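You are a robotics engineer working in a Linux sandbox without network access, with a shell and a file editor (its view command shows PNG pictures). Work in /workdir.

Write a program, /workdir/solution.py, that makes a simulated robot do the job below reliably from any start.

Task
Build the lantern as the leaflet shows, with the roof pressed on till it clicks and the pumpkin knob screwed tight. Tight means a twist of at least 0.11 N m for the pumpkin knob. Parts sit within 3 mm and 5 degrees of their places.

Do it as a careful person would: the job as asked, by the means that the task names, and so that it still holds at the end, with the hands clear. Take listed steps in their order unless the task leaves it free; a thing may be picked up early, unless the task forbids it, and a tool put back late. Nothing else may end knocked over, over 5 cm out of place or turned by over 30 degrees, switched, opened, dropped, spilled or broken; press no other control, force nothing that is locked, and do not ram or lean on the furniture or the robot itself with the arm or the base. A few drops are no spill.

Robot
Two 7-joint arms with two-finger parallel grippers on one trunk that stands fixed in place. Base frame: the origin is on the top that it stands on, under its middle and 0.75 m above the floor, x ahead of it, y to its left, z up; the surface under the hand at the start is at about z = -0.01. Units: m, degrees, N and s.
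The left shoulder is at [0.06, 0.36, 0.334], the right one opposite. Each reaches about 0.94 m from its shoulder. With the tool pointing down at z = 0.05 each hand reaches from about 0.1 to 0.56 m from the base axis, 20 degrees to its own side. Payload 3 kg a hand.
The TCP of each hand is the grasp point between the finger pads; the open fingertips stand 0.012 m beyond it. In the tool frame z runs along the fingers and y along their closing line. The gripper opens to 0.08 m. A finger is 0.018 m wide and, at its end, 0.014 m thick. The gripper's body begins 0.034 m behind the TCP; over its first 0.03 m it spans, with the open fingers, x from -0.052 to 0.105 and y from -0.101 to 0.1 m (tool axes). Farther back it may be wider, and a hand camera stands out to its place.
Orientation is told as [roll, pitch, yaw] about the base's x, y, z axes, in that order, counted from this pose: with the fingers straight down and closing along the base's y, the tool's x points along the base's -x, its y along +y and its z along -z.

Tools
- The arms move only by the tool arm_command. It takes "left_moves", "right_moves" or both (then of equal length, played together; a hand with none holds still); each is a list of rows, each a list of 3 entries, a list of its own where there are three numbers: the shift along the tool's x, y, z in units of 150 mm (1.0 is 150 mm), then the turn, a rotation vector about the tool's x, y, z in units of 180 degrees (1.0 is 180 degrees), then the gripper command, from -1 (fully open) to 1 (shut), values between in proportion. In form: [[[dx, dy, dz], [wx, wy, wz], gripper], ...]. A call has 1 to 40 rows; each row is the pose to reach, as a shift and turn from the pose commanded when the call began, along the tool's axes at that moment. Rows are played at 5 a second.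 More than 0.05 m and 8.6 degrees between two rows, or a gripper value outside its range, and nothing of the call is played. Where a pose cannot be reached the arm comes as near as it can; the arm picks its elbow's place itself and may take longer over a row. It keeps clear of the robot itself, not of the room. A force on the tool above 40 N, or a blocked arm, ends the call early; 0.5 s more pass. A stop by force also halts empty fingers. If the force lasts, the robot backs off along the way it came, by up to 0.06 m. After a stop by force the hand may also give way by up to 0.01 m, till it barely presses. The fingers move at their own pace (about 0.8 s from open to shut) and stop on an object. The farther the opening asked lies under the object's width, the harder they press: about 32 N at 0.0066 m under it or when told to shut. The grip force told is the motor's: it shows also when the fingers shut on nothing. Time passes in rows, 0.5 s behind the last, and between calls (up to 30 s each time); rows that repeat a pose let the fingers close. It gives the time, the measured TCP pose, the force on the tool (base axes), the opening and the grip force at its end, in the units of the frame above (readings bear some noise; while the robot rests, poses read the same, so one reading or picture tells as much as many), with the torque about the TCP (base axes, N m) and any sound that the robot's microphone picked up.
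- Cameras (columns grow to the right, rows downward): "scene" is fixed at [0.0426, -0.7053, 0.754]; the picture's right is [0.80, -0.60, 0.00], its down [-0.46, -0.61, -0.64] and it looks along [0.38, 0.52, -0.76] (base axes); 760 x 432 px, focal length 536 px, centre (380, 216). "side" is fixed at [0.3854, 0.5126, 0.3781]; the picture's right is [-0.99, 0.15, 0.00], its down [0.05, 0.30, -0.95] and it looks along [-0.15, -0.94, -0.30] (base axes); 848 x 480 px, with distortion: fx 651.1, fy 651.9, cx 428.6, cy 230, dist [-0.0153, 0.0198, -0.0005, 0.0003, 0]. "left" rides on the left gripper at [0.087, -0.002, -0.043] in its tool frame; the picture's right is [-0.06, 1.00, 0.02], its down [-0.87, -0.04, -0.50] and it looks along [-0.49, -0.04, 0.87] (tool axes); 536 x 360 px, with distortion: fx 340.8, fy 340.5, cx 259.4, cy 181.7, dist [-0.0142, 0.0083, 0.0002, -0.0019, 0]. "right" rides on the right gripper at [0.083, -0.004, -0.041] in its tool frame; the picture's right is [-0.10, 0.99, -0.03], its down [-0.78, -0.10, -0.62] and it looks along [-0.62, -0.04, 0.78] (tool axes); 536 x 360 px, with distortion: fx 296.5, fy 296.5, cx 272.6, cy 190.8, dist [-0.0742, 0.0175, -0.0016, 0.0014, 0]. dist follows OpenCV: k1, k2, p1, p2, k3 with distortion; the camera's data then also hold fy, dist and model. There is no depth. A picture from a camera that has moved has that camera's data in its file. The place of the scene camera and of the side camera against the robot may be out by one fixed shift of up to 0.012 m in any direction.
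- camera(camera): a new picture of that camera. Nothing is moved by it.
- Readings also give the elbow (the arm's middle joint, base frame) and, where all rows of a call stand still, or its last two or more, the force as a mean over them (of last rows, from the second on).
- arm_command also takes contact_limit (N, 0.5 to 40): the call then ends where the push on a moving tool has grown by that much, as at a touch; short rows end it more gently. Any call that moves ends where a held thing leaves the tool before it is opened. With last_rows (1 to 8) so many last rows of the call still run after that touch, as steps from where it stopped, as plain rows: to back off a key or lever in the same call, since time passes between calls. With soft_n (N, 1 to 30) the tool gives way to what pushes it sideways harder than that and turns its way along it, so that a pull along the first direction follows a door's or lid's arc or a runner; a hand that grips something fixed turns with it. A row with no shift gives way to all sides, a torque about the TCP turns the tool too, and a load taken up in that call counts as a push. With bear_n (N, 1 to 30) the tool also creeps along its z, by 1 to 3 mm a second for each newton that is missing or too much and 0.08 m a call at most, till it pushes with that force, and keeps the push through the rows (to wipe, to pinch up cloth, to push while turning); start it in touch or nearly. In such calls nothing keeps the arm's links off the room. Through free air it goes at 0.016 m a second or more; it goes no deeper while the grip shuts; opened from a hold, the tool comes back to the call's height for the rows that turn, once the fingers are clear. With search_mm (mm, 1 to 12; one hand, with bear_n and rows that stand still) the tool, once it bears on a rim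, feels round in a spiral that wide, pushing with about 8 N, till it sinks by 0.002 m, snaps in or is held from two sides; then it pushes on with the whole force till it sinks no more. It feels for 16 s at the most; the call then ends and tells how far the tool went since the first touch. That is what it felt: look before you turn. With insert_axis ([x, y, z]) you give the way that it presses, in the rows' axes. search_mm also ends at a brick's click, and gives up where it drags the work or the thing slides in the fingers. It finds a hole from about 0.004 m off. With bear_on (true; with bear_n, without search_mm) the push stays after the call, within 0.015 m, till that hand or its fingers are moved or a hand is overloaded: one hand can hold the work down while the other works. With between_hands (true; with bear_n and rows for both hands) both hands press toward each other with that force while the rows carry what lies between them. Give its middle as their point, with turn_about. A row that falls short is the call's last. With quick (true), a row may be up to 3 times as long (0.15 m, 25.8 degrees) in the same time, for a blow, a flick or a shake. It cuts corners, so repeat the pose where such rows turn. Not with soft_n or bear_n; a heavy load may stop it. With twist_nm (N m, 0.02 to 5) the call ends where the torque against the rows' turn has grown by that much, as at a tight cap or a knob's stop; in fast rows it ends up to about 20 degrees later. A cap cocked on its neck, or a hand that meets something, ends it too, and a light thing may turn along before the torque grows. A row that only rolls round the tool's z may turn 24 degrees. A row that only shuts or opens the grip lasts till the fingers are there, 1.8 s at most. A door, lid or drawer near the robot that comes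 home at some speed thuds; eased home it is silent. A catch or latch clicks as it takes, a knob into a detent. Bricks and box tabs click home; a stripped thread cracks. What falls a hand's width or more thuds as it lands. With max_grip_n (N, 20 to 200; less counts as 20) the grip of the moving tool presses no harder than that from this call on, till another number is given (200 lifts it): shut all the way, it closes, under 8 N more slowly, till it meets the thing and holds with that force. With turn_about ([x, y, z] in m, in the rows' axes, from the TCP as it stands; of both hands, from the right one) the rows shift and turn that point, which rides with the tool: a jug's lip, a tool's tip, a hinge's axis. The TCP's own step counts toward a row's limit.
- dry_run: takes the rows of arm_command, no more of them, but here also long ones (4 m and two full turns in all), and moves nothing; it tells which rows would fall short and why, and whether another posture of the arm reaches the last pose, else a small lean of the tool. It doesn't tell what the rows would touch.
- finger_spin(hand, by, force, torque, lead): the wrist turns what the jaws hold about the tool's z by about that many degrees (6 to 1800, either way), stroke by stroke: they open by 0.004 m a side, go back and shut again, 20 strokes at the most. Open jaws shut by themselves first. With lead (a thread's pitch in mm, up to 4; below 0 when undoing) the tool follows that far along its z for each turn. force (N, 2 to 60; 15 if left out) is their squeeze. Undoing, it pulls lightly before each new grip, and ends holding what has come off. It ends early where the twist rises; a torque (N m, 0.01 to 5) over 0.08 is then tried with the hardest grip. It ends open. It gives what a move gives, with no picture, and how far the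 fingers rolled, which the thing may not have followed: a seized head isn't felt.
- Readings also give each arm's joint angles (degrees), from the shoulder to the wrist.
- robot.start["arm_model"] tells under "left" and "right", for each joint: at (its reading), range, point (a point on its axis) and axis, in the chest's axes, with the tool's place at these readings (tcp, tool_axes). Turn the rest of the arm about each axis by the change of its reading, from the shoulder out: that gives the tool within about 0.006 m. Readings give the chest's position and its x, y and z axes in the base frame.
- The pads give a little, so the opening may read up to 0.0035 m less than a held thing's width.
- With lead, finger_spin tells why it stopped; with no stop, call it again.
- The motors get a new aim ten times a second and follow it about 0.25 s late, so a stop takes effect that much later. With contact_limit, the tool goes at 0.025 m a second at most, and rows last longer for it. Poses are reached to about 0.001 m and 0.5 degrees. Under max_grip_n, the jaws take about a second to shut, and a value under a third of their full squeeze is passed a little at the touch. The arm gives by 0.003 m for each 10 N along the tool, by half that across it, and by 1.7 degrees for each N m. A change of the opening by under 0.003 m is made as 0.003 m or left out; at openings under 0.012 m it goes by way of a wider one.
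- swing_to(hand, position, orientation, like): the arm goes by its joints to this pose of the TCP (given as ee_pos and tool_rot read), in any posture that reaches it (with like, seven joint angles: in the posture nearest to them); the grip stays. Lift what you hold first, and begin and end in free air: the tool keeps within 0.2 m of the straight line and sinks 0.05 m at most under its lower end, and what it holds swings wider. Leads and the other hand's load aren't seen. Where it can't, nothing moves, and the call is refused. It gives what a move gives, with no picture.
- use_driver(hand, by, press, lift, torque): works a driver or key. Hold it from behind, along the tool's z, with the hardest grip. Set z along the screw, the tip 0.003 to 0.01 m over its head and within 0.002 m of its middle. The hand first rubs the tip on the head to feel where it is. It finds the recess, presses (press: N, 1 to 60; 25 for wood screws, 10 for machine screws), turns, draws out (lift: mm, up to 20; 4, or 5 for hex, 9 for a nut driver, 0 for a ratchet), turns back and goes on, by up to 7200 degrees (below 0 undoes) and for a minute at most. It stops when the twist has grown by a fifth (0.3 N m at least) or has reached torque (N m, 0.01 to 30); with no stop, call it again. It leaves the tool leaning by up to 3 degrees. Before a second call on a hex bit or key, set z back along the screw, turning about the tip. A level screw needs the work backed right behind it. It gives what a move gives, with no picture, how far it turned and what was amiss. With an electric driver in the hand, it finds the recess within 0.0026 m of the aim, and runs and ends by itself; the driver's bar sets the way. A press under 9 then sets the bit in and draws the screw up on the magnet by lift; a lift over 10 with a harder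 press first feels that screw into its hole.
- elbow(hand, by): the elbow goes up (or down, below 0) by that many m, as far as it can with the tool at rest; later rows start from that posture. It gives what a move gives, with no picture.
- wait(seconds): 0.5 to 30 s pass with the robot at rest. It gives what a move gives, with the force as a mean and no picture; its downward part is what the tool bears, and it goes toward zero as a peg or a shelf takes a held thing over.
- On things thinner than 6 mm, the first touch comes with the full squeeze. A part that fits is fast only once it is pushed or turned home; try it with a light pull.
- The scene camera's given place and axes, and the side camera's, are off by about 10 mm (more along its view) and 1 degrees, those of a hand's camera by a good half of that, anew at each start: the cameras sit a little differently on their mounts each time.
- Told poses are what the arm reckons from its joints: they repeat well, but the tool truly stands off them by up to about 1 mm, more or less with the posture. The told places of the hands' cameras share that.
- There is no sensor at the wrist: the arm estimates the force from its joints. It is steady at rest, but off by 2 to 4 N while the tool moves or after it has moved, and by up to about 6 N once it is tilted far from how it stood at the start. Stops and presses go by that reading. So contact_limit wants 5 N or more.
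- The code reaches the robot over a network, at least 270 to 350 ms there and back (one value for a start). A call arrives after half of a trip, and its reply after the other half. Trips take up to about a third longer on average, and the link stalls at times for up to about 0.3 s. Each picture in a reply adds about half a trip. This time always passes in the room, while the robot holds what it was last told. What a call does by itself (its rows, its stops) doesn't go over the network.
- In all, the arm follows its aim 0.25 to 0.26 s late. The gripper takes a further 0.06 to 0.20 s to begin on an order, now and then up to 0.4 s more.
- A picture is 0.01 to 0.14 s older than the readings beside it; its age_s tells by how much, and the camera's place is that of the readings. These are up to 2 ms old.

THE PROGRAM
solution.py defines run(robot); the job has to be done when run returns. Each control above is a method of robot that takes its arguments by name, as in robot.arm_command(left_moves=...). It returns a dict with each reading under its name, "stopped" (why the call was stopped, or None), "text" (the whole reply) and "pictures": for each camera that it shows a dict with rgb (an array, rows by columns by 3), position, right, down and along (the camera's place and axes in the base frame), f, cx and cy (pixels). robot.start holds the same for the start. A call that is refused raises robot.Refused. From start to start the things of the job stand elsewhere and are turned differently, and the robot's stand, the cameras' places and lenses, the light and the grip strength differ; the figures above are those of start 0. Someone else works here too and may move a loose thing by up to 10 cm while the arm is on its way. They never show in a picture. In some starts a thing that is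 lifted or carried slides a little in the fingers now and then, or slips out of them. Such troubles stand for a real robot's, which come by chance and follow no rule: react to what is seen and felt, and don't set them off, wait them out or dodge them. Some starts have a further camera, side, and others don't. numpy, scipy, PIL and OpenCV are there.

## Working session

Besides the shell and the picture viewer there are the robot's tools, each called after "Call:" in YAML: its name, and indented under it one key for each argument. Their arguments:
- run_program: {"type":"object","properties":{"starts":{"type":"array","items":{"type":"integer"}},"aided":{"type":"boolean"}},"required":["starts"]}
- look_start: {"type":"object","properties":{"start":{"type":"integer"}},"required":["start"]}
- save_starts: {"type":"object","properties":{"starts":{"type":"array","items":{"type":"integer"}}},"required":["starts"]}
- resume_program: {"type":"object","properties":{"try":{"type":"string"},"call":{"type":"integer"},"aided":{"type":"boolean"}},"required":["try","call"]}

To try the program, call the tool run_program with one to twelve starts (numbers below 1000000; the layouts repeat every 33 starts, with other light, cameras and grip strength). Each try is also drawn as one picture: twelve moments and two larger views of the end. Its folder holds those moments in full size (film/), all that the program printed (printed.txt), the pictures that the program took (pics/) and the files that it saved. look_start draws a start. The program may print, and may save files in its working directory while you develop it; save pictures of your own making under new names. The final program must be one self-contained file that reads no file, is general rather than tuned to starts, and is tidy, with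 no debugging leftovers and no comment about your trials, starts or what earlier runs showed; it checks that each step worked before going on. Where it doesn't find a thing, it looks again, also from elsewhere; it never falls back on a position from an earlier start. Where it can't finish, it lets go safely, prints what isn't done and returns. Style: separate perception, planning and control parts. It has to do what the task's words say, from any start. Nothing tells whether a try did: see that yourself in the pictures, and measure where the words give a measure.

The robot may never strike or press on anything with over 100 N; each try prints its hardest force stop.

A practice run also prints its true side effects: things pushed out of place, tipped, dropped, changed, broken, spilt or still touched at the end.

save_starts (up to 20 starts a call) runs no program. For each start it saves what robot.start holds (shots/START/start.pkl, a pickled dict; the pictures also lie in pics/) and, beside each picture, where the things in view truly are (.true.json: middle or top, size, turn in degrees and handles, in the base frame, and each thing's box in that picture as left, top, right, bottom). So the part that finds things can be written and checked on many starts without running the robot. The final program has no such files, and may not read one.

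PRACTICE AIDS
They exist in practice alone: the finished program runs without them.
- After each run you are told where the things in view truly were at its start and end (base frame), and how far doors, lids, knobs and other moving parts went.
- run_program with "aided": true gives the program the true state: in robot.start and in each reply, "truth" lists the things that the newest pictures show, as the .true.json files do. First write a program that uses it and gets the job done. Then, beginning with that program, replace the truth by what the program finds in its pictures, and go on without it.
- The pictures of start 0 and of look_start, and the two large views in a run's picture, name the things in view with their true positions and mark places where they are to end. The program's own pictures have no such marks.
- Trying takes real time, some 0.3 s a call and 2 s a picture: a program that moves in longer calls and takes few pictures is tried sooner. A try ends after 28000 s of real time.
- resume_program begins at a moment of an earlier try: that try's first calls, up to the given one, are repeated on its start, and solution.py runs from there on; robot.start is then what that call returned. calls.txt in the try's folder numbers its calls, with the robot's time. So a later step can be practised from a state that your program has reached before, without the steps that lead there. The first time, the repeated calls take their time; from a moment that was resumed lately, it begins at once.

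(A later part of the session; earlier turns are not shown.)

```bash
cd /workdir && cat > t38.py <<'EOF'
"""twist at the last step of the knob, against the same step of the two strokes before"""
import glob,re,sys,numpy as np
for d in sorted(sum((glob.glob('runs/%03d_*'%int(a)) for a in sys.argv[1:]),[])):
    R=[tuple(map(float,m)) for m in re.findall(r'stroke \[([-\d.]+)\] ([-\d.]+) ([-\d.]+)',open(d+'/printed.txt').read())]
    if len(R)<20: continue
    R=np.array(R); base=(R[-10:-6,2]+R[-16:-12,2])/2
    print(d[5:].ljust(13),'h %.1f'%R[-1,0],'along',R[-4:,1],'rise',(R[-4:,2]-base).round(2),'repeat %.2f'%abs(R[-10:-6,2]-R[-16:-12,2]).max())
EOF
python3 t38.py 42 41 36
```

```text
036_start0    h -0.2 along [ 0.  -0.  -0.1 -8.9] rise [-0.01  0.08  0.68  0.52] repeat 0.18
036_start10   h -0.3 along [-0.   0.   0.1 -7.4] rise [-0.06 -0.02  0.18  0.61] repeat 0.13
036_start12   h -0.6 along [ 0.   0.  -0.1 -5.7] rise [-0.03  0.08  0.14  0.43] repeat 0.10
036_start14   h -0.4 along [ -0.    0.   -2.5 -15.6] rise [0.05 0.11 0.34 0.38] repeat 0.18
036_start24   h -0.3 along [ 0.1 -0.1 -0.  -7.3] rise [-0.1  -0.1   0.26  0.39] repeat 0.08
036_start27   h -0.1 along [ 0.1 -0.1 -0.3 -9.4] rise [-0.01  0.05  0.25  0.3 ] repeat 0.20
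036_start4    h 0.0 along [ 0.1 -0.1 -0.  -6.1] rise [0.08 0.07 0.44 0.38] repeat 0.14
036_start5    h -0.4 along [ -0.1   0.    0.  -12.9] rise [0.   0.12 0.08 0.5 ] repeat 0.05
036_start9    h -0.1 along [  0.1  -0.1  -0.  -13.3] rise [-0.04 -0.05  0.46  0.48] repeat 0.11
041_start119  h -0.1 along [  0.   -0.   -1.1 -13.3] rise [0.06 0.18 0.46 0.64] repeat 0.13
041_start142  h -0.5 along [-0.  -0.  -0.3 -3.1] rise [0.07 0.06 0.34 0.43] repeat 0.21
041_start43   h -0.1 along [ 0.1  0.   0.  -4.6] rise [ 0.14 -0.05  0.32  0.35] repeat 0.14
041_start49   h -0.3 along [ 0.  -0.   0.  -5.7] rise [ 0.02 -0.05  0.33  0.5 ] repeat 0.09
041_start53   h -0.1 along [  0.1  -0.1   0.  -13.2] rise [ 0.07 -0.12  0.21  0.51] repeat 0.18
041_start6    h -0.0 along [-0.   0.  -0.4 -4.2] rise [-0.02 -0.02  0.49  0.36] repeat 0.15
041_start70   h -0.3 along [ -0.1   0.   -0.  -12. ] rise [-0.07 -0.06  0.54  0.57] repeat 0.18
041_start72   h -0.3 along [-0.1  0.  -0.1 -5.1] rise [-0.04  0.08  0.18  0.4 ] repeat 0.17
041_start76   h -0.1 along [ 0.  -0.   0.  -5.1] rise [0.1  0.06 0.26 0.42] repeat 0.09
041_start86   h -0.3 along [-0.  -0.  -0.  -6.9] rise [-0.01  0.03  0.16  0.48] repeat 0.17
042_start134  h -0.3 along [ 0.  -0.   0.  -7.1] rise [0.01 0.04 0.3  0.2 ] repeat 0.23
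042_start135  h -0.2 along [ 0.  -0.  -0.1 -5.2] rise [-0.06  0.14  0.49  0.46] repeat 0.09
042_start136  h -0.1 along [ 0.   0.  -0.4 -8.8] rise [0.12 0.15 0.28 0.43] repeat 0.18
042_start139  h -0.6 along [-0.1 -0.  -0.  -8.8] rise [0.12 0.05 0.52 0.65] repeat 0.16
042_start140  h -0.4 along [ -0.   -0.   -0.  -11.2] rise [-0.07  0.03  0.12  0.41] repeat 0.14
042_start143  h -0.1 along [  0.1  -0.   -0.1 -10.7] rise [-0.02  0.03  0.4   0.39] repeat 0.14
042_start145  h -0.2 along [  0.1  -0.   -0.8 -12.2] rise [0.02 0.   0.5  0.43] repeat 0.09
042_start148  h -0.2 along [-0.   0.   0.1 -4.9] rise [0.1  0.06 0.47 0.42] repeat 0.16
042_start152  h -0.3 along [ 0.  -0.1 -0.  -5.5] rise [-0.04  0.06  0.22  0.41] repeat 0.03
042_start175  h -0.4 along [-0.1 -0.1  0.2 -4.7] rise [ 0.3  -0.17  0.12  0.19] repeat 0.28
042_start181  h -0.3 along [ 0.   0.  -0.4 -7. ] rise [0.   0.09 0.42 0.53] repeat 0.14
042_start214  h -0.3 along [-0.   0.   0.2 -5.9] rise [-0.27 -0.14  0.34  0.28] repeat 0.12
```

```bash
cd /workdir && grep -l -i "crack" runs/*/printed.txt | head; cat src/10_shapes.py src/14_kinematics.py; sed -n 1,62p src/15_robot.py; sed -n 112,160p src/30_space.py
```

```text
class Solid:
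    """A convex piece of a part. Its faces across y lose their colour when seen flatter than the gloss angle."""

    def __init__(self, colour, corners, gloss=0.0):
        self.colour, self.corners, self.gloss = colour, np.asarray(corners, float), gloss
        self.breadth = np.median(np.ptp(self.corners, axis=0))
        hull = ConvexHull(self.corners)
        self.planes = np.unique(hull.equations.round(7), axis=0)
        self.facets, self.normals = self.corners[hull.simplices], hull.equations[:, :3]
        self.middle = (self.corners.min(0) + self.corners.max(0)) / 2
        face, k = np.nonzero(hull.neighbors > np.arange(len(hull.simplices))[:, None])
        sides = np.stack([hull.equations[face], hull.equations[hull.neighbors[face, k]]], 1)
        ends = np.stack([hull.simplices[face, (k + 1) % 3], hull.simplices[face, (k + 2) % 3]], 1)
        bent = (sides[:, 0, :3] * sides[:, 1, :3]).sum(1) < 1 - 1e-7
        self.sides, self.edges = sides[bent], self.corners[ends[bent]]

    def outline(self, eye, spacing):
        """Points of the outline as seen from the eye, and the outward direction at each."""
        facing = self.sides @ np.append(eye, 1) / np.linalg.norm(self.edges.mean(1) - eye, axis=1)[:, None]
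        shown = facing > np.sin(self.gloss) * abs(self.sides[..., 1])
        rim = shown.sum(1) == 1
        start, along = self.edges[rim, 0], self.edges[rim, 1] - self.edges[rim, 0]
        normal = np.cross(along, unit(start - eye))
        length = np.linalg.norm(normal, axis=1)
        normal = unit(normal) * np.sign((normal * self.sides[rim][~shown[rim], :3]).sum(1))[:, None]
        marks = np.arange(spacing / 2, length.sum(), spacing)
        edge = np.searchsorted(np.cumsum(length), marks).clip(0, len(length) - 1)
        share = 1 - (np.cumsum(length)[edge] - marks) / length[edge]
        return start[edge] + share[:, None] * along[edge], normal[edge]

    def skin(self, spacing=0.004):
        """Points all over the surface."""
        axes = [np.linspace(low, high, int((high - low) / spacing) + 2)
                for low, high in zip(self.corners.min(0), self.corners.max(0))]
        points = np.stack(np.meshgrid(*axes), -1).reshape(-1, 3)
        height = (points @ self.planes[:, :3].T + self.planes[:, 3]).max(1)
        return np.vstack([self.corners, points[(height < 0.2 * spacing) & (height > -0.8 * spacing)]])

    def patches(self, count, rng):
        """Random points that stand for equal shares of the surface, and their normals."""
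        areas = np.linalg.norm(np.cross(*np.swapaxes(np.diff(self.facets, axis=1), 0, 1)), axis=1)
        chosen = np.searchsorted(np.cumsum(areas), (np.arange(count) + 0.5) * areas.sum() / count)
        return (rng.dirichlet((1, 1, 1), (count, 1)) @ self.facets[chosen])[:, 0], self.normals[chosen]

    def entry(self, eye, points):
        """Where the rays to the points enter the solid, as a share of the way (inf: nowhere)."""
        height = self.planes @ np.append(eye, 1)
        rate = (points - eye) @ self.planes[:, :3].T + 1e-15
        share = -height / rate
        first = np.where(rate < 0, share, 0).max(1)
        last = np.where(rate > 0, share, np.inf).min(1)
        return np.where(first < last, first, np.inf)


class Shape:
    """A part as a set of solids. Its origin is the middle of its foot, with z up."""

    def __init__(self, *solids):
        self.solids = solids
        corners = np.vstack([s.corners for s in solids])
        self.low, self.high = corners.min(0), corners.max(0)
        self.middle = (self.low + self.high) / 2
        self.skin = np.vstack([s.skin() for s in solids])
        self.balls = np.insert(thinned(self.skin, 0.012), 3, 0.01, axis=1)
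        self.radius = np.linalg.norm(corners - self.middle, axis=1).max()

    def first_hit(self, eye, points):
        """For each ray: the share of the way at which it meets the shape (inf: nowhere), and the colour there."""
        shares = np.full((len(self.solids), len(points)), np.inf)
        near = np.linalg.norm(np.cross(unit(points - eye), self.middle - eye), axis=1) < self.radius
        if near.any():
            shares[:, near] = [s.entry(eye, points[near]) for s in self.solids]
        return shares.min(0), np.array([s.colour for s in self.solids])[shares.argmin(0)]

    def hides(self, eye, points):
        return self.first_hit(eye, points)[0] < 1

    def outline(self, eye, spacing, rim, others=()):
        """The visible colour borders: points, outward directions and the colours inside.

        Each of the other shapes around comes with this shape's pose in its frame.
        """
        solids = [s for s in self.solids if s is self.solids[0] or s.breadth > 3.5 * rim]
        pieces = [s.outline(eye, spacing) for s in solids]
        points, outward = (np.vstack(x) for x in zip(*pieces))
        colours = np.concatenate([np.full(len(p[0]), s.colour) for p, s in zip(pieces, solids)])
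        shown, shapes = np.ones(len(points), bool), [(self, pose())] * (len(self.solids) > 1) + list(others)
        for shape, relative in others:
            inside = (points - 0.3 * rim * outward)[shown]
            shown[shown] = ~shape.hides(apply(relative, eye), apply(relative, inside))
        for distance in (0.05 * rim, rim) * bool(shapes):
            beside = (points + distance * outward)[shown]
            shares, behind = np.stack([shape.first_hit(apply(relative, eye), apply(relative, beside))
                                       for shape, relative in shapes], 1)
            share, behind = shares.min(0), np.choose(shares.argmin(0), behind)
            shown[shown] = np.isinf(share) | ((share > 0.98) & (behind != colours[shown]))
        return points[shown], outward[shown], colours[shown]


def block(colour, xs, ys, zs, yaw=0.0, gloss=0.0):
    return Solid(colour, np.array(list(itertools.product(xs, ys, zs))) @ turn(2, yaw).T, gloss)


def turned(colour, profile, sides=32):
    """A solid of revolution from (radius, height) pairs."""
    angles = np.arange(sides) * 2 * np.pi / sides
    return Solid(colour, [(r * np.cos(a), r * np.sin(a), z) for r, z in profile for a in angles])


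def squared(colour, profile):
    """A solid with a square section from (half width, height) pairs."""
    return Solid(colour, [(x * w, y * w, z) for w, z in profile for x in (-1, 1) for y in (-1, 1)])


class Kinematics:
    """One arm. Joint vectors follow its Denavit-Hartenberg table, not the readings."""

    UPPER, FORE, CRANK, WRIST, TOOL = 0.316, 0.384, 0.0825, 0.088, 0.207
    CHAIN = ((0, 0, 0), (0, 0, -90), (0, UPPER, 90), (CRANK, 0, 90),
             (-CRANK, FORE, -90), (0, 0, 90), (WRIST, 0, 90))
    ZERO = np.array([0, 0, 0, 0, 0, 180, 0]) * DEG
    FLANGE = pose((0, 0, TOOL), turn(2, np.pi))

    def __init__(self, hand, start):
        model = start["arm_model"][hand]
        self.shoulder = np.add(start["chest position"], model["point"][0])
        mirror = np.sign(model["axis"][0][2])
        self.signs = np.array([mirror, 1, mirror, -1, mirror, -1, mirror])
        ends = self.from_reading(np.transpose(model["range"]))
        self.low, self.high = ends.min(0), ends.max(0)
        self.links = [pose((a, 0, 0), turn(0, twist * DEG)) @ pose((0, 0, d))
                      for a, d, twist in self.CHAIN]

    def from_reading(self, degrees):
        return np.asarray(degrees) * DEG * self.signs + self.ZERO

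    def to_reading(self, q):
        return (q - self.ZERO) * self.signs / DEG

    def frames(self, q):
        """Poses of the seven links and the tool, shaped (..., 8, 4, 4)."""
        frame, out = pose(self.shoulder), []
        for i, link in enumerate(self.links):
            frame = frame @ link @ pose(rot=turn(2, q[..., i]))
            out.append(frame)
        return np.stack(out + [frame @ self.FLANGE], axis=-3)

    def tool(self, q):
        return self.frames(q)[..., 7, :, :]

    def margin(self, q):
        """The angle left to the nearest joint limit."""
        return np.minimum(q - self.low, self.high - q).min(-1)

    def solve(self, tools, step=4 * DEG):
        """All postures for the tool poses, sampled over the last joint: (pose index, joints)."""
        a, d3, d5 = self.CRANK, self.UPPER, self.FORE
        rolls = np.arange(self.low[6] + step / 2, self.high[6], step)
        index = np.repeat(np.arange(len(tools)), len(rolls))
        q7 = np.tile(rolls, len(tools))
        last = (tools @ inverse(self.FLANGE))[index]
        rot6 = last[:, :3, :3] @ turn(2, -q7) @ turn(0, -np.pi / 2)
        to_shoulder = self.shoulder - last[:, :3, 3] + self.WRIST * rot6[:, :, 0]
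        v = np.einsum("nij,ni->nj", rot6, to_shoulder)
        k_cos, k_sin = d3 * d5 - a * a, -a * (d3 + d5)
        bend = ((v ** 2).sum(1) - 2 * a * a - d3 * d3 - d5 * d5) / (2 * np.hypot(k_cos, k_sin))
        q4 = np.arctan2(k_sin, k_cos) - np.arccos(np.clip(bend, -1, 1))
        u, w = a - a * np.cos(q4) - d3 * np.sin(q4), a * np.sin(q4) - d5 - d3 * np.cos(q4)
        ok = (abs(bend) < 1) & (abs(v[:, 2]) < u) & (q4 > self.low[3])
        index, q7, q4, rot6, v, u, w = (x[ok] for x in (index, q7, q4, rot6, v, u, w))
        found = []
        twist = np.arcsin(v[:, 2] / u)
        for q5 in (twist, wrap(np.pi - twist)):
            q6 = np.arctan2(w, u * np.cos(q5)) - np.arctan2(v[:, 1], v[:, 0])
            rot3 = (rot6 @ turn(2, -q6) @ turn(0, -np.pi / 2) @ turn(2, -q5) @ turn(0, np.pi / 2)
                    @ turn(2, -q4) @ turn(0, -np.pi / 2))
            for s in (1, -1):
                found.append(np.stack([np.arctan2(s * rot3[:, 1, 2], s * rot3[:, 0, 2]),
                                       s * np.arccos(np.clip(rot3[:, 2, 2], -1, 1)),
                                       np.arctan2(s * rot3[:, 2, 1], -s * rot3[:, 2, 0]),
                                       q4, q5, q6 % (2 * np.pi), q7], axis=1))
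        q, index = np.concatenate(found), np.tile(index, 4)
        ok = self.margin(q) > 0
        return index[ok], q[ok]

    def follow(self, q, tools, ease=0):
        """The postures nearest to q that reach the tool poses, and whether they do.

        For the first ease rounds the upper arm and the forearm untwist on the way.
        """
        for remaining in range(4 + ease, -1, -1):
            frames = self.frames(q)
            now = frames[:, 7]
            spin = 0.5 * np.cross(now[:, :3, :3], tools[:, :3, :3], axis=1).sum(2)
            error = np.hstack([tools[:, :3, 3] - now[:, :3, 3], spin])
            if not remaining:
                return q, np.linalg.norm(error, axis=1) < MM
            axes = frames[:, :7, :3, 2]
            jac = np.concatenate([np.cross(axes, now[:, None, :3, 3] - frames[:, :7, :3, 3]), axes], 2)
            wish = np.clip(-q, -0.3, 0.3) * (0, 0, 1, 0, 1, 0, 0) * (remaining > 4)
            error -= (wish[:, None] @ jac)[:, 0]
            gram = np.swapaxes(jac, 1, 2) @ jac + 1e-5 * np.eye(6)
            q = q + np.clip(wish + (jac @ np.linalg.solve(gram, error[..., None]))[..., 0], -0.4, 0.4)

    def untwisted(self, q, tools):
        """Other postures for the same tool poses, with the elbow as upright as it goes."""
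        wrists = self.frames(q)[:, 4, :3, 3] - self.shoulder
        seeds = q * (0, 0, 0, 1, 0, 1, 1)
        seeds[:, 0] = np.arctan2(wrists[:, 1], wrists[:, 0])
        return self.follow(seeds, tools, ease=6)[0]


def beads(start, end, radius, count):
    """A row of balls (x, y, z, radius)."""
    return np.column_stack([np.linspace(start, end, count), np.full(count, radius)])


def carried(poses, balls):
    """The balls as they lie under each of the poses."""
    centres = balls[:, :3] @ np.swapaxes(poses[..., :3, :3], -1, -2) + poses[..., None, :3, 3]
    return np.concatenate([centres, np.broadcast_to(balls[:, 3:], centres.shape[:-1] + (1,))], -1)


def between(first, second):
    """The least gap between two sets of balls."""
    least, a = np.inf, first[..., :3]
    for some in np.array_split(second, second.shape[-2] // 16 + 1, axis=-2):
        b = np.swapaxes(some[..., :3], -1, -2)
        squares = (a * a).sum(-1)[..., None] + (b * b).sum(-2)[..., None, :] - 2 * a @ b
        least = np.minimum(least, (np.sqrt(abs(squares)) - first[..., 3:] - some[..., None, :, 3]).min((-1, -2)))
    return least


def outside(balls, drums):
    """The least gap between the balls and upright drums (x, y, z, radius, half height)."""
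    off = balls[..., None, :3] - drums[:, :3]
    sideways, lengthwise = np.hypot(off[..., 0], off[..., 1]) - drums[:, 3], abs(off[..., 2]) - drums[:, 4]
    return (np.hypot(sideways.clip(0), lengthwise.clip(0)) - balls[..., 3:]).min((-1, -2))


def ball_depth(balls, eye, directions):
    """How far the rays run from the eye before they meet a ball (inf: never)."""
    centres = balls[:, :3] - eye
    along = directions @ centres.T
    inside = balls[:, 3] ** 2 - (centres ** 2).sum(1) + along ** 2
    entry = along - np.sqrt(inside.clip(0))
    return np.where((inside > 0) & (entry > 0.01), entry, np.inf).min(-1)


def tool_pose(reading, hand):
    rot = Rotation.from_euler("xyz", reading[hand + "_tool_rot"], degrees=True).as_matrix()
    return pose(reading[hand + "_ee_pos"], rot @ TOOL_DOWN)


def camera_pose(picture):
    axes = np.stack([picture["right"], picture["down"], picture["along"]], axis=1)
    return pose(picture["position"], Rotation.from_matrix(axes).as_matrix())


POLE = np.vstack([beads((0, 0, 0.12), (-0.25, 0, 0.9), 0.033, 22),
                  beads((-0.24, -0.04, 0.97), (-0.24, 0.04, 0.97), 0.16, 2)])
POLE_FOOT = Shape(turned(BLACK, [(0.06, 0), (0.047, 0.08)]), block(BLACK, (-0.11, 0.068), (-0.04, 0.04), (0.1, 0.124)))
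TRUNK = np.vstack([POLE, beads((0, 0, 0.015), (0, 0, 0.075), 0.06, 3),
                   beads((0.04, 0, 0.11), (-0.08, 0, 0.11), 0.042, 4)])


class Arm(Kinematics):
    """An arm with its body as balls. The links are the right arm's; the left arm is its mirror image."""

    LINKS = [np.vstack(rows) for rows in (
        [beads((0, -0.075, 0), (0, -0.02, 0), 0.06, 2)],
        [beads((0, 0, 0.02), (0, -0.012, 0.077), 0.065, 2), beads((0, -0.07, 0.03), (0, -0.18, 0), 0.062, 3)],
        [beads((0, 0, -0.1), (0.04, 0.03, -0.04), 0.06, 2), beads((0.08, 0.02, 0), (0.078, 0.058, 0), 0.06, 2)],
        [beads((0, 0, 0.02), (0, 0, 0.06), 0.056, 2), beads((-0.05, 0.04, 0.025), (-0.082, 0.1, 0), 0.06, 2)],
                                  for space, rooms in end_rooms.items()], axis=0)

        def joined(a, b):
            q = joint_steps(a, b)
            return bool(clear(q[len(q) // 8::len(q) // 4 + 1]).all() and clear(q).all())

        def grow(tree, stop):
            for path in tree[:1] + sorted(tree[1:], key=lambda path: np.linalg.norm(path[-1] - stop))[:3]:
                if joined(path[-1], stop):
                    tree.append(path + [stop])
                    return tree[-1]
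            return None

        def shortened(path):
            onward = next((k for k in range(len(path) - 1, 1, -1) if joined(path[0], path[k])), 1)
            return path[onward:onward + 1] + (shortened(path[onward:]) if len(path) > onward + 1 else [])

        if joined(start, goal):
            return [goal]
        low, high = self.arm.low + 10 * DEG, self.arm.high - 10 * DEG
        high[3] = -45 * DEG
        trees = [[start]], [[goal]]  # the paths that have been found from either end
        for scatter in (10, 15, 20, 25, 30, 40, 50, 60, 10, 15, 20, 30, 40, 50):
            first, second = (rng.choice([path[-1] for path in tree], 60) for tree in trees)
            stops = first + rng.beta(0.6, 0.6, (60, 1)) * (second - first) + rng.normal(0, scatter * DEG, (60, 7))
            stops = stops.clip(low, high)
            for stop in sorted(stops[clear(stops)], key=lambda q: np.linalg.norm(q - ends, axis=1).sum()):
                outbound, inbound = (grow(tree, stop) for tree in trees)
                if outbound and inbound:
                    return shortened(outbound + inbound[-2::-1])
        return None


def survey_poses(arm, phase):
    """Tool poses on a zigzag round the arm's foot, from the middle outward, looking down; each phase has its own."""
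    bearings = arm.outward * (np.linspace(-75, 93, 13) + 5 * (phase // 2 % 3)) * DEG
    radial = turn(2, bearings)[:, :, 0]
    outer = ((np.arange(len(bearings)) + phase) % 2)[:, None]
    foot = arm.shoulder * (1, 1, 0)
    eyes, targets = foot + (0.26 + 0.07 * outer) * radial + 0.48 * UP, foot + (0.29 + 0.24 * outer) * radial
    over_table = (targets[:, 1] > TABLE[0, 1]) & (targets[:, 1] < TABLE[1, 1])
    return looking(eyes, targets, radial)[over_table] @ inverse(arm.bracket)
```

```bash
cd /workdir && cat src/24_search.py src/25_fallen.py src/26_relief.py
```

```text
# What gives a part away from afar: colours, the height at which they show, and their patch's size.
CUES = {"frame": ((GOLD, 0.02, 0.016), (BLACK, 0.014, 0.035)),
        "holder": tuple((colour, 0.055, 0.06) for colour in PANES.values()),
        "roof": ((BLACK, 0.015, 0.035),), "candle": ((CREAM, 0.035, 0.014),), "knob": ((ORANGE, 0.013, 0.011),),
        **{name: ((colour, 0.02, 0.03),) for name, colour in PANES.items()}}
SYMMETRY = {"frame": 4, "roof": 4, "candle": 24, "knob": 24, "holder": 2, **dict.fromkeys(PANES, 2)}
IN_HOLDER = spread(1.5, 0.7, 0.7, 5, 0.3, 0.7)
SEATED = spread(0.5, 0.5, 3, 0.7, 0.7, 0.5)
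CONFIRMED, STILL_THERE = 0.55, 0.42  # shares of an outline: to find a part, and to keep it


def play(name, parent, local):
    """The doubt about a part at rest: it is small for the ways in which its support holds it."""
    if parent != "table":
        return IN_HOLDER if parent == "holder" else SEATED
    up = abs(local[2, :3])
    flat = up.max() > np.cos(0.3 * DEG) and apply(local, SHAPES[name].skin)[:, 2].min() < 0.002
    doubt = spread(*(6 - 5.8 * up), *(6 * up)) if flat else spread(6, 6, 6, 8, 8, 8)
    return doubt * (1, 1, 1, 1, 1, SYMMETRY[name] < 24)


def table_grid(corners, cell, z):
    xs, ys = (np.arange(low, high, cell) for low, high in np.transpose(corners))
    return np.stack(np.meshgrid(xs, ys, [z], indexing="ij"), -1)[:, :, 0]


def colour_at(belief, views, colour, points):
    """How much the points show the colour, as a mean over the views that see them."""
    total, count = np.zeros((2,) + points.shape[:-1])
    for view in views:
        pixels, shown = view.project(belief.camera(view), points)
        if shown.any():
            total[shown] += likeness(colour, view.colours(pixels[shown]))
            count += shown
    return total / np.maximum(count, min(2, len(views)))


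def likely_spots(belief, views, name, count, cell=0.005):
    """The places on the table that have the most of the part's colours in a patch of its size."""
    grid = table_grid(TABLE, cell, belief.place("table")[2, 3])
    cue = 1.0
    for colour, height, size in CUES[name]:
        like = colour_at(belief, views, colour, grid + height * UP)
        patch, around = (ndimage.gaussian_filter(like, k * size / cell) for k in (1, 1.8))
        cue = cue * np.maximum(patch - around, 0.1 * patch)
    peaks = (cue == ndimage.maximum_filter(cue, 9)) & (cue > 0.1 ** len(CUES[name]) * cue.max())
    return grid[peaks][np.argsort(-cue[peaks])[:count]]


def nearest_views(belief, views, spot, count):
    """The views that show the place best."""
    ring = spot + turn(2, np.arange(8) * np.pi / 4) @ (0.04, 0, 0.03)
    merit = np.array([view.project(belief.camera(view), ring)[1].mean() ** 2
                      / np.linalg.norm(belief.camera(view)[:3, 3] - spot) for view in views])
    return [views[k] for k in np.argsort(-merit)[:count] if merit[k] > 0]


def best_overlay(belief, views, shape, guesses):
    """The guessed pose, and shift of it, whose outline best divides the shape's colours from others."""
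    span = 0.35 * shape.radius + 0.005
    shifts = table_grid([(-span, -span), (span, span)], span / 6.5, 0.0).reshape(-1, 3)
    scores = np.zeros((len(guesses), len(shifts)))
    for (k, guess), view in itertools.product(enumerate(guesses), views):
        camera = belief.camera(view)
        rim = span / 8
        points, outward, colours = shape.outline(apply(inverse(guess), camera[:3, 3]), shape.radius / 8, rim)
        sides = apply(guess, [points - rim * outward, points + rim * outward])
        pixels, shown = view.project(camera, np.swapaxes(sides, 0, 1)[:, :, None] + shifts)
        like = likenesses(colours, view.colours(pixels))
        scores[k] += ((like[:, 0] - like[:, 1]) * shown.all(1)).mean(0)
    k, shift = np.unravel_index(scores.argmax(), scores.shape)
    return shifted(guesses[k], shifts[shift])


def fill_holder(belief, views, panes):
    """Puts each pane into the holder's slot that shows its colour."""
    upper_half = np.array(list(itertools.product(np.linspace(-0.04, 0.04, 7), (-0.003, 0.003), (0.06, 0.072))))
    spots = np.array([apply(belief.place("holder") @ slot, upper_half) for slot in HOLDER_SLOTS])
    match = np.array([colour_at(belief, views, PANES[pane], spots).mean(1) for pane in panes])
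    for pane, slot in zip(panes, linear_sum_assignment(-match)[1]):
        belief.put(pane, "holder", HOLDER_SLOTS[slot], IN_HOLDER)


def group_of(belief, name):
    """The part with all that it carries: their names, and one shape for them."""
    if name not in belief.poses:
        return ([name, *PANES], FULL_HOLDER) if name == "holder" else ([name], SHAPES[name])
    group, back = [part for part in belief.parts() if name in belief.chain(part)], inverse(belief.place(name))
    return group, Shape(*(Solid(solid.colour, apply(back @ belief.place(part), solid.corners))
                          for part in group for solid in SHAPES[part].solids))


def standing_guesses(prior, views, name):
    """Poses in which the part, with all that it carries, may stand upright on the table."""
    group, shape = group_of(prior, name)
    spots, yaws = likely_spots(prior, views, name, 10), np.arange(0, 2 * np.pi / SYMMETRY[name], 15 * DEG)
    if name in prior.poses and len(group) > 1:
        spots = prior.place(name)[:3, 3] + table_grid([(-0.1, -0.1), (0.11, 0.11)], 0.066, 0.0).reshape(-1, 3)
        yaws = yaw_of(prior.place(name)) + np.arange(-3, 4) * 15 * DEG
    taken = [prior.place(part)[:3, 3] for part in prior.children("table") if part != name]
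    for spot in spots:
        near = nearest_views(prior, views, spot, 3)
        if near and all(np.linalg.norm(spot - place) > 0.03 for place in taken):
            yield best_overlay(prior, near, shape, pose(spot, turn(2, yaws)))


def put_to_test(prior, views, name, parent, guess):
    """Fits the part from a guessed pose. Returns the share of its outline that is confirmed, and the belief."""
    belief, near, local = prior.copy(), nearest_views(prior, views, guess[:3, 3], 5), inverse(prior.place(parent)) @ guess
    belief.put(name, parent, local, play(name, parent, local))
    if name == "holder" and name not in prior.poses:
        fill_holder(belief, near or views, list(PANES))
    elif name == "holder":
        for pane in belief.children(name):
            belief.loosen(pane, IN_HOLDER)
    belief, tally = fit(belief, near, group_of(prior, name)[0], (10, 7, 4, 2, 2))
    shown = any(in_view(belief, view, name) > 0.75 for view in near)
    return shown * np.mean([support(counts) for counts in tally.values() if counts.any()] or [0]), belief


def find(prior, views, name, fallen):
    """Searches the table for a part. Returns the belief with it, or None."""
    found = list(fallen_trials(prior, views, name)) if fallen else []
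    if not fallen or name in ("candle", "roof"):
        found += [put_to_test(prior, views, name, "table", guess) for guess in standing_guesses(prior, views, name)]
    share, belief = max(found, key=lambda entry: entry[0], default=(0, None))
    DEBUG("find", name, [entry[0] for entry in found])
    return belief if share > CONFIRMED else None


def unexplained_colour(belief, view, name):
    """Two maps at half size: how much a pixel speaks for or against the part, and the depth of the other parts."""
    camera, pixels = belief.camera(view), view.grid(2)
    rgb, ends = view.colours(pixels), camera[:3, 3] + unit(view.rays(camera, pixels)).reshape(-1, 3)
    depths, colours = np.stack([SHAPES[part].first_hit(apply(inverse(place), camera[:3, 3]), apply(inverse(place), ends))
                                for part, place in belief.places().items() if part != name], 1)
    explained = np.isfinite(depths.min(0)) * likenesses(np.choose(depths.argmin(0), colours), rgb.reshape(-1, 3))
    like = likeness(SHAPES[name].solids[0].colour, rgb)
    like = np.maximum(like, ndimage.binary_fill_holes(like > 0.4)) * (1 - 0.6 * explained.reshape(like.shape))
    return (like - 0.4).astype(np.float32), depths.min(0).reshape(like.shape).astype(np.float32)


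def best_cover(belief, maps, solid, spot, rng, count=400):
    """The pose near the spot, in any attitude, in which the solid covers its colour best in the maps of the views."""
    points, normals = solid.patches(160, rng)
    middles, rots = np.tile(spot + 0.02 * UP, (count, 1)), rot_exp(rng.normal(0, 3, (count, 3)))
    for scatter in np.geomspace(1, 0.04, 16):
        fresh = scatter * rng.random((count, 1))
        middles, rots = middles + rng.normal(0, 0.03, (count, 3)) * fresh, rot_exp(rng.normal(0, 0.7, (count, 3)) * fresh) @ rots
        middles[:, 2] = np.maximum(middles[:, 2], spot[2] - ((solid.corners - solid.middle) @ rots[:, 2].T).min(0))
        surface, scores = middles[:, None] + (points - solid.middle) @ np.swapaxes(rots, 1, 2), np.zeros(count)
        for view, (gain, depth) in maps.items():
            camera = belief.camera(view)
            (pixels, shown), sight = view.project(camera, surface), camera[:3, 3] - surface
            shown &= sample(depth, pixels / 2, cv2.INTER_NEAREST) > np.linalg.norm(sight, axis=-1)
            scores += (sample(gain, pixels / 2) * shown * (unit(sight) @ rots * normals).sum(-1).clip(0)).sum(1)
        fittest = np.argsort(-scores)[np.arange(count) // 6]
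        middles, rots = middles[fittest], rots[fittest]
    return pose(middles[0], rots[0]) @ pose(-solid.middle)


def turned_over(name, place, axis, angle):
    middle = SHAPES[name].solids[0].middle
    return place @ pose(middle, turn(axis, angle)) @ pose(-middle)


def laid_down(name, place, top, level=0.0):
    """The part turned about its middle until that direction points up, and lowered to the level."""
    middle = SHAPES[name].solids[0].middle
    rot = rot_exp(unit(np.cross(top, UP)) * np.arccos(np.clip(top[2], -1, 1))) @ place[:3, :3]
    flat = pose(apply(place, middle), rot) @ pose(-middle)
    return shifted(flat, (level - apply(flat, SHAPES[name].skin)[:, 2].min()) * UP)


def at_rest(name, place, level):
    """The nearest pose in which the part lies still on the table."""
    tops = (turn(1, KNOB_LEANS) @ UP if name == "knob" else np.vstack([np.eye(3), -np.eye(3)])) @ place[:3, :3].T
    return laid_down(name, place, tops[tops[:, 2].argmax()], level)


def stem_direction(belief, views, middle):
    """Where the knob's stem points: to a spot greener than any blend of orange and grey, and away from its dark bore."""
    ways = unit(np.random.default_rng(0).normal(size=(3000, 3)))
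    scores = np.zeros(len(ways))
    for view in views:
        camera = belief.camera(view)
        pixels, shown = view.project(camera, middle + np.multiply.outer((0.014, -0.013), ways))
        (stem, bore), sight = view.colours(pixels), camera[:3, 3] - middle
        orange, facing = np.median(stem, axis=0), ways @ unit(sight)
        green = ramp(unit(stem) @ unit(np.cross((1, 1, 1), orange)), 0.025, 0.12)
        dark = ramp(bore[:, 0] / orange[0], 0.8, 0.4) * ramp(unit(bore) @ unit(orange), 0.88, 0.95)
        scores += shown.all(0) * ((ramp(facing, -0.3, 0.1) + 0.1 * (1 + facing)) * (green - 0.1)
                                  + ramp(-facing, 0.2, 0.5) * (dark - 0.1)) / (sight @ sight)
    steady = ramp(abs(np.arccos(ways[:, 2:]) - KNOB_LEANS).min(1), 20 * DEG, 8 * DEG)
    return unit(ways[np.argsort(-scores * (1 + 2 * steady))[:10]].mean(0))


def sorted_out(belief, views, name, place):
    """Of the poses with this outline, the one that the part's markings speak for. A round part gets its y level."""
    if name == "knob":
        middle = SHAPES[name].solids[0].middle
        there = apply(place, middle)
        place = looking(there, there + stem_direction(belief, views, there), place[:3, 1]) @ pose(-middle)
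    if SYMMETRY[name] == 24:
        return place @ pose(rot=turn(2, np.arctan2(place[2, 1], place[2, 0])))
    if name not in PANES:
        return place
    spots = np.array([(side * MOTIFS[name][0], 0, MOTIFS[name][1]) for side in (-1, 1)])

    def brightness(guess):
        seen = [view.project(belief.camera(view), apply(guess, spots)) for view in views]
        return np.mean([view.colours(pixels).max(-1) * shown + 0.5 * ~shown for view, (pixels, shown) in zip(views, seen)])

    return min((place, turned_over(name, place, 1, np.pi)), key=lambda guess: brightness(guess) - 0.15 * guess[2, 2] ** 3)


def fallen_trials(prior, views, name):
    """Tests where a fallen part may be: in its seat, back in the holder, lying flat, or propped up anyhow."""
    rng, level = np.random.default_rng(len(views)), prior.place("table")[2, 3]
    others = [prior.poses[pane] for pane in prior.children("holder") if pane != name]
    slots = [slot for slot in HOLDER_SLOTS if name in PANES and all(gap(slot, there)[0] > 0.02 for there in others)]
    niches = [(parent, prior.place(parent) @ local) for parent, local in [SEATS[name]] + [("holder", s) for s in slots]]

    def in_niches(guess):
        for parent, niche in niches:
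            if gap(guess, niche)[0] < 0.012 and lean_of(guess) < 15 * DEG:
                share, belief = put_to_test(prior, views, name, parent, guess)
                yield 1.2 * share * (gap(belief.place(name), niche)[0] < 0.012), belief

    for _, niche in niches:
        yield from in_niches(niche)
    maps = {view: unexplained_colour(prior, view, name) for view in views}
    for spot in likely_spots(prior, views, name, 5):
        near = nearest_views(prior, views, spot, 4)
        cover = best_cover(prior, {view: maps[view] for view in near}, SHAPES[name].solids[0], spot, rng)
        for angle in (0, np.pi / 2 if name in PANES else np.pi):
            share, belief = put_to_test(prior, near, name, "table", turned_over(name, cover, 1, angle))
            foot = apply(belief.place(name), SHAPES[name].skin)[:, 2].min() - level
            if share > STILL_THERE and -0.008 < foot < (0.025 if name == "knob" else TALLEST):
                place = sorted_out(belief, near, name, belief.place(name))
                share, belief = put_to_test(prior, near, name, "table", place)
                yield 0.9 * share, belief
                yield put_to_test(prior, near, name, "table", at_rest(name, place, level))
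                yield from in_niches(place)


def texture(view):
    """The picture at half size with its shading taken out."""
    small = cv2.pyrDown(view.light) ** (1 / GAMMA)
    return small - cv2.GaussianBlur(small, (0, 0), 3)


def stereo_points(belief, view, partners, levels):
    """The view's edges in space, where two partner views agree on their height."""
    def pooled(a, b):
        return cv2.blur(cv2.transform(a * b, np.ones((1, 3))), (7, 7))

    camera, pixels, own = belief.camera(view), view.grid(2), texture(view)
    half, energy = np.diag([0.5, 0.5, 1.0]), pooled(own, own)
    rays = camera[:3, :3] @ np.linalg.inv(half @ view.lens)
    match = np.zeros((len(partners) + 1, len(levels)) + own.shape[:2], np.float32)
    for k, partner in enumerate(partners):
        there, image = belief.camera(partner), texture(partner)
        for i, z in enumerate(levels):
            plane = np.eye(3) + np.outer(camera[:3, 3] - there[:3, 3], UP) / (z - camera[2, 3])
            moved = cv2.warpPerspective(image, half @ partner.lens @ there[:3, :3].T @ plane @ rays,
                                        own.shape[1::-1], flags=cv2.INTER_LINEAR | cv2.WARP_INVERSE_MAP)
            match[k, i] = 2 * pooled(own, moved) / (energy + pooled(moved, moved) + 0.001)
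    match = np.sort(match, axis=0)[-2:].mean(0)
    heights, top = levels[match.argmax(0)], match.max(0)
    rival = np.where(abs(levels[:, None, None] - heights) > 0.025, match, -1).max(0)
    slope = np.sqrt((np.array(np.gradient(own, axis=(0, 1))) ** 2).sum((0, 3)))
    free = sample(cv2.erode(view.robot_depth, np.ones((5, 5))), pixels / view.COARSE, cv2.INTER_NEAREST) > 1
    sure = (top > 0.7) & (rival < top - 0.15) & free & (slope > 0.4 * cv2.dilate(slope, np.ones((11, 11))))
    return view.on_level(camera, pixels[sure], heights[sure, None])


def find_board(points, level, rng):
    """The largest leaning board among the points: (points on all of its face, which points it explains)."""
    trios = points[rng.integers(len(points), size=(600, 1)).repeat(3, 1)]
    trios[:, 1:] = points[cKDTree(points).query(trios[:, 1:] + rng.normal(0, 0.06, (600, 2, 3)))[1]]
    normals = unit(np.cross(trios[:, 1] - trios[:, 0], trios[:, 2] - trios[:, 0]))
    close = abs(points @ normals.T - (normals * trios[:, 0]).sum(1)) < 0.004
    on = close[:, (close.sum(0) * (abs(abs(normals[:, 2]) - 0.6) < 0.15)).argmax()]
    for _ in range(3):
        if on.sum() < 80:
            return None
        middle = points[on].mean(0)
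        normal = np.linalg.svd(points[on] - middle, full_matrices=False)[2][2]
        across = unit(np.cross(normal, UP))
        side, off = (points - middle) @ across, abs((points - middle) @ normal)
        marks = np.sort(side[off < 0.005])
        run = max(np.split(marks, np.flatnonzero(np.diff(marks) > 0.07) + 1), key=len)
        on = (off < 0.005) & (side >= run[0]) & (side <= run[-1])
    nearby = (off < 0.02) & (side > run[0] - 0.01) & (side < run[-1] + 0.01)
    if np.ptp(run) < 0.1 or on.sum() < 0.6 * nearby.sum() or abs(normal[2]) > 0.8:
        return None
    rise = np.cross(normal, across)
    sides, heights = np.meshgrid(np.arange(run[0], run[-1], 0.008), np.arange(level, TALLEST, 0.007))
    face = middle + sides.reshape(-1, 1) * across + (heights.reshape(-1, 1) - middle[2]) * rise / rise[2]
    return face, nearby


def map_clutter(belief, views, robot_balls, rng):
    """Points on all that stands on the table besides the parts and the robot.

    Leaflets are completed to their full height. Other things are drawn out to twice the height that is seen,
    since thin rods on top of them may have been missed: a fourth column tells how far a point is drawn out.
    """
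    level = belief.place("table")[2, 3]
    levels = level + 0.5 - 1 / np.linspace(1 / 0.51, 1 / (0.5 - TALLEST), 90)
    points = np.vstack([stereo_points(belief, view, [v for v in views[max(k - 2, 0):k + 3]
                                                     if v is not view and v.hand == view.hand], levels)
                        for k, view in enumerate(views)])
    points = points[points[:, 2] > level + 0.007]
    points = points[cKDTree(points).query(points, 12)[0][:, -1] < 0.012]
    points = thinned(points, 0.005)
    points = points[between(np.pad(points, ((0, 0), (0, 1)))[:, None], robot_balls) > 0.025]
    for part in belief.children("table"):
        local, shape = apply(inverse(belief.place(part)), points), group_of(belief, part)[1]
        points = points[((local < shape.low - 0.018) | (local > shape.high + 0.018)).any(1)]
    faces = []
    while len(points) > 150 and (board := find_board(points, level, rng)):
        faces.append(board[0])
        points = points[~board[1]]
    columns = np.vstack([np.insert(points + np.outer(points[:, 2] - level, UP) * share, 3, share, axis=1)
                         for share in np.linspace(-0.5, 1, 7)])
    return np.vstack([np.insert(face, 3, 0, axis=1) for face in faces] + [thinned(columns, 0.008)])
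```

```bash
cd /workdir && cat mk && wc -l src/*.py && grep -n "DEBUG" src/*.py | cut -c1-170 && awk 'length>120 {print FILENAME": "FNR": "length}' src/*.py
```

```text
#!/bin/bash
# mk [extra files]: builds solution.py from src plus extras
cd /workdir; cat src/*.py "$@" > solution.py; python3 -m py_compile solution.py
   126 src/00_head.py
   114 src/10_shapes.py
    52 src/12_parts.py
    98 src/14_kinematics.py
   116 src/15_robot.py
   114 src/20_view.py
   135 src/22_belief.py
   130 src/24_search.py
   116 src/25_fallen.py
    84 src/26_relief.py
   179 src/28_scene.py
   155 src/30_space.py
   111 src/31_grasps.py
   308 src/32_planner.py
   106 src/40_rig.py
   164 src/42_mover.py
   440 src/44_builder.py
  2548 total
src/24_search.py:127:    DEBUG("find", name, [entry[0] for entry in found])
src/28_scene.py:115:            DEBUG("update", views, belief, tally, names)
src/28_scene.py:129:        DEBUG("chosen", views, self.belief)
src/28_scene.py:148:            DEBUG("update", views, belief, tally, [])
src/44_builder.py:34:            DEBUG("slip", name, self)
src/44_builder.py:204:            DEBUG("misfit", name, off)
src/44_builder.py:227:            DEBUG("depth", name, self.misfit(name, entry)[1])
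src/44_builder.py:278:            DEBUG("stroke", self.heights(name)[:1], round(along / DEG, 1), rig.twist(hand))
src/44_builder.py:322:        DEBUG("seated", name, self.misfit(name)[1])
src/44_builder.py:344:                DEBUG("plan", "handover", *meeting)
src/44_builder.py:373:            DEBUG("plan", "shove", shove)
src/44_builder.py:381:        DEBUG("plan", name, move, relay)
src/44_builder.py:409:            DEBUG("step", name, self)
src/12_parts.py: 20: 121
src/15_robot.py: 85: 121
src/24_search.py: 109: 122
src/25_fallen.py: 5: 121
src/25_fallen.py: 19: 129
src/25_fallen.py: 52: 121
src/25_fallen.py: 82: 123
src/25_fallen.py: 84: 122
src/32_planner.py: 139: 122
src/32_planner.py: 176: 121
src/32_planner.py: 188: 125
src/42_mover.py: 130: 124
src/44_builder.py: 43: 122
src/44_builder.py: 166: 125
src/44_builder.py: 174: 127
src/44_builder.py: 360: 122
```

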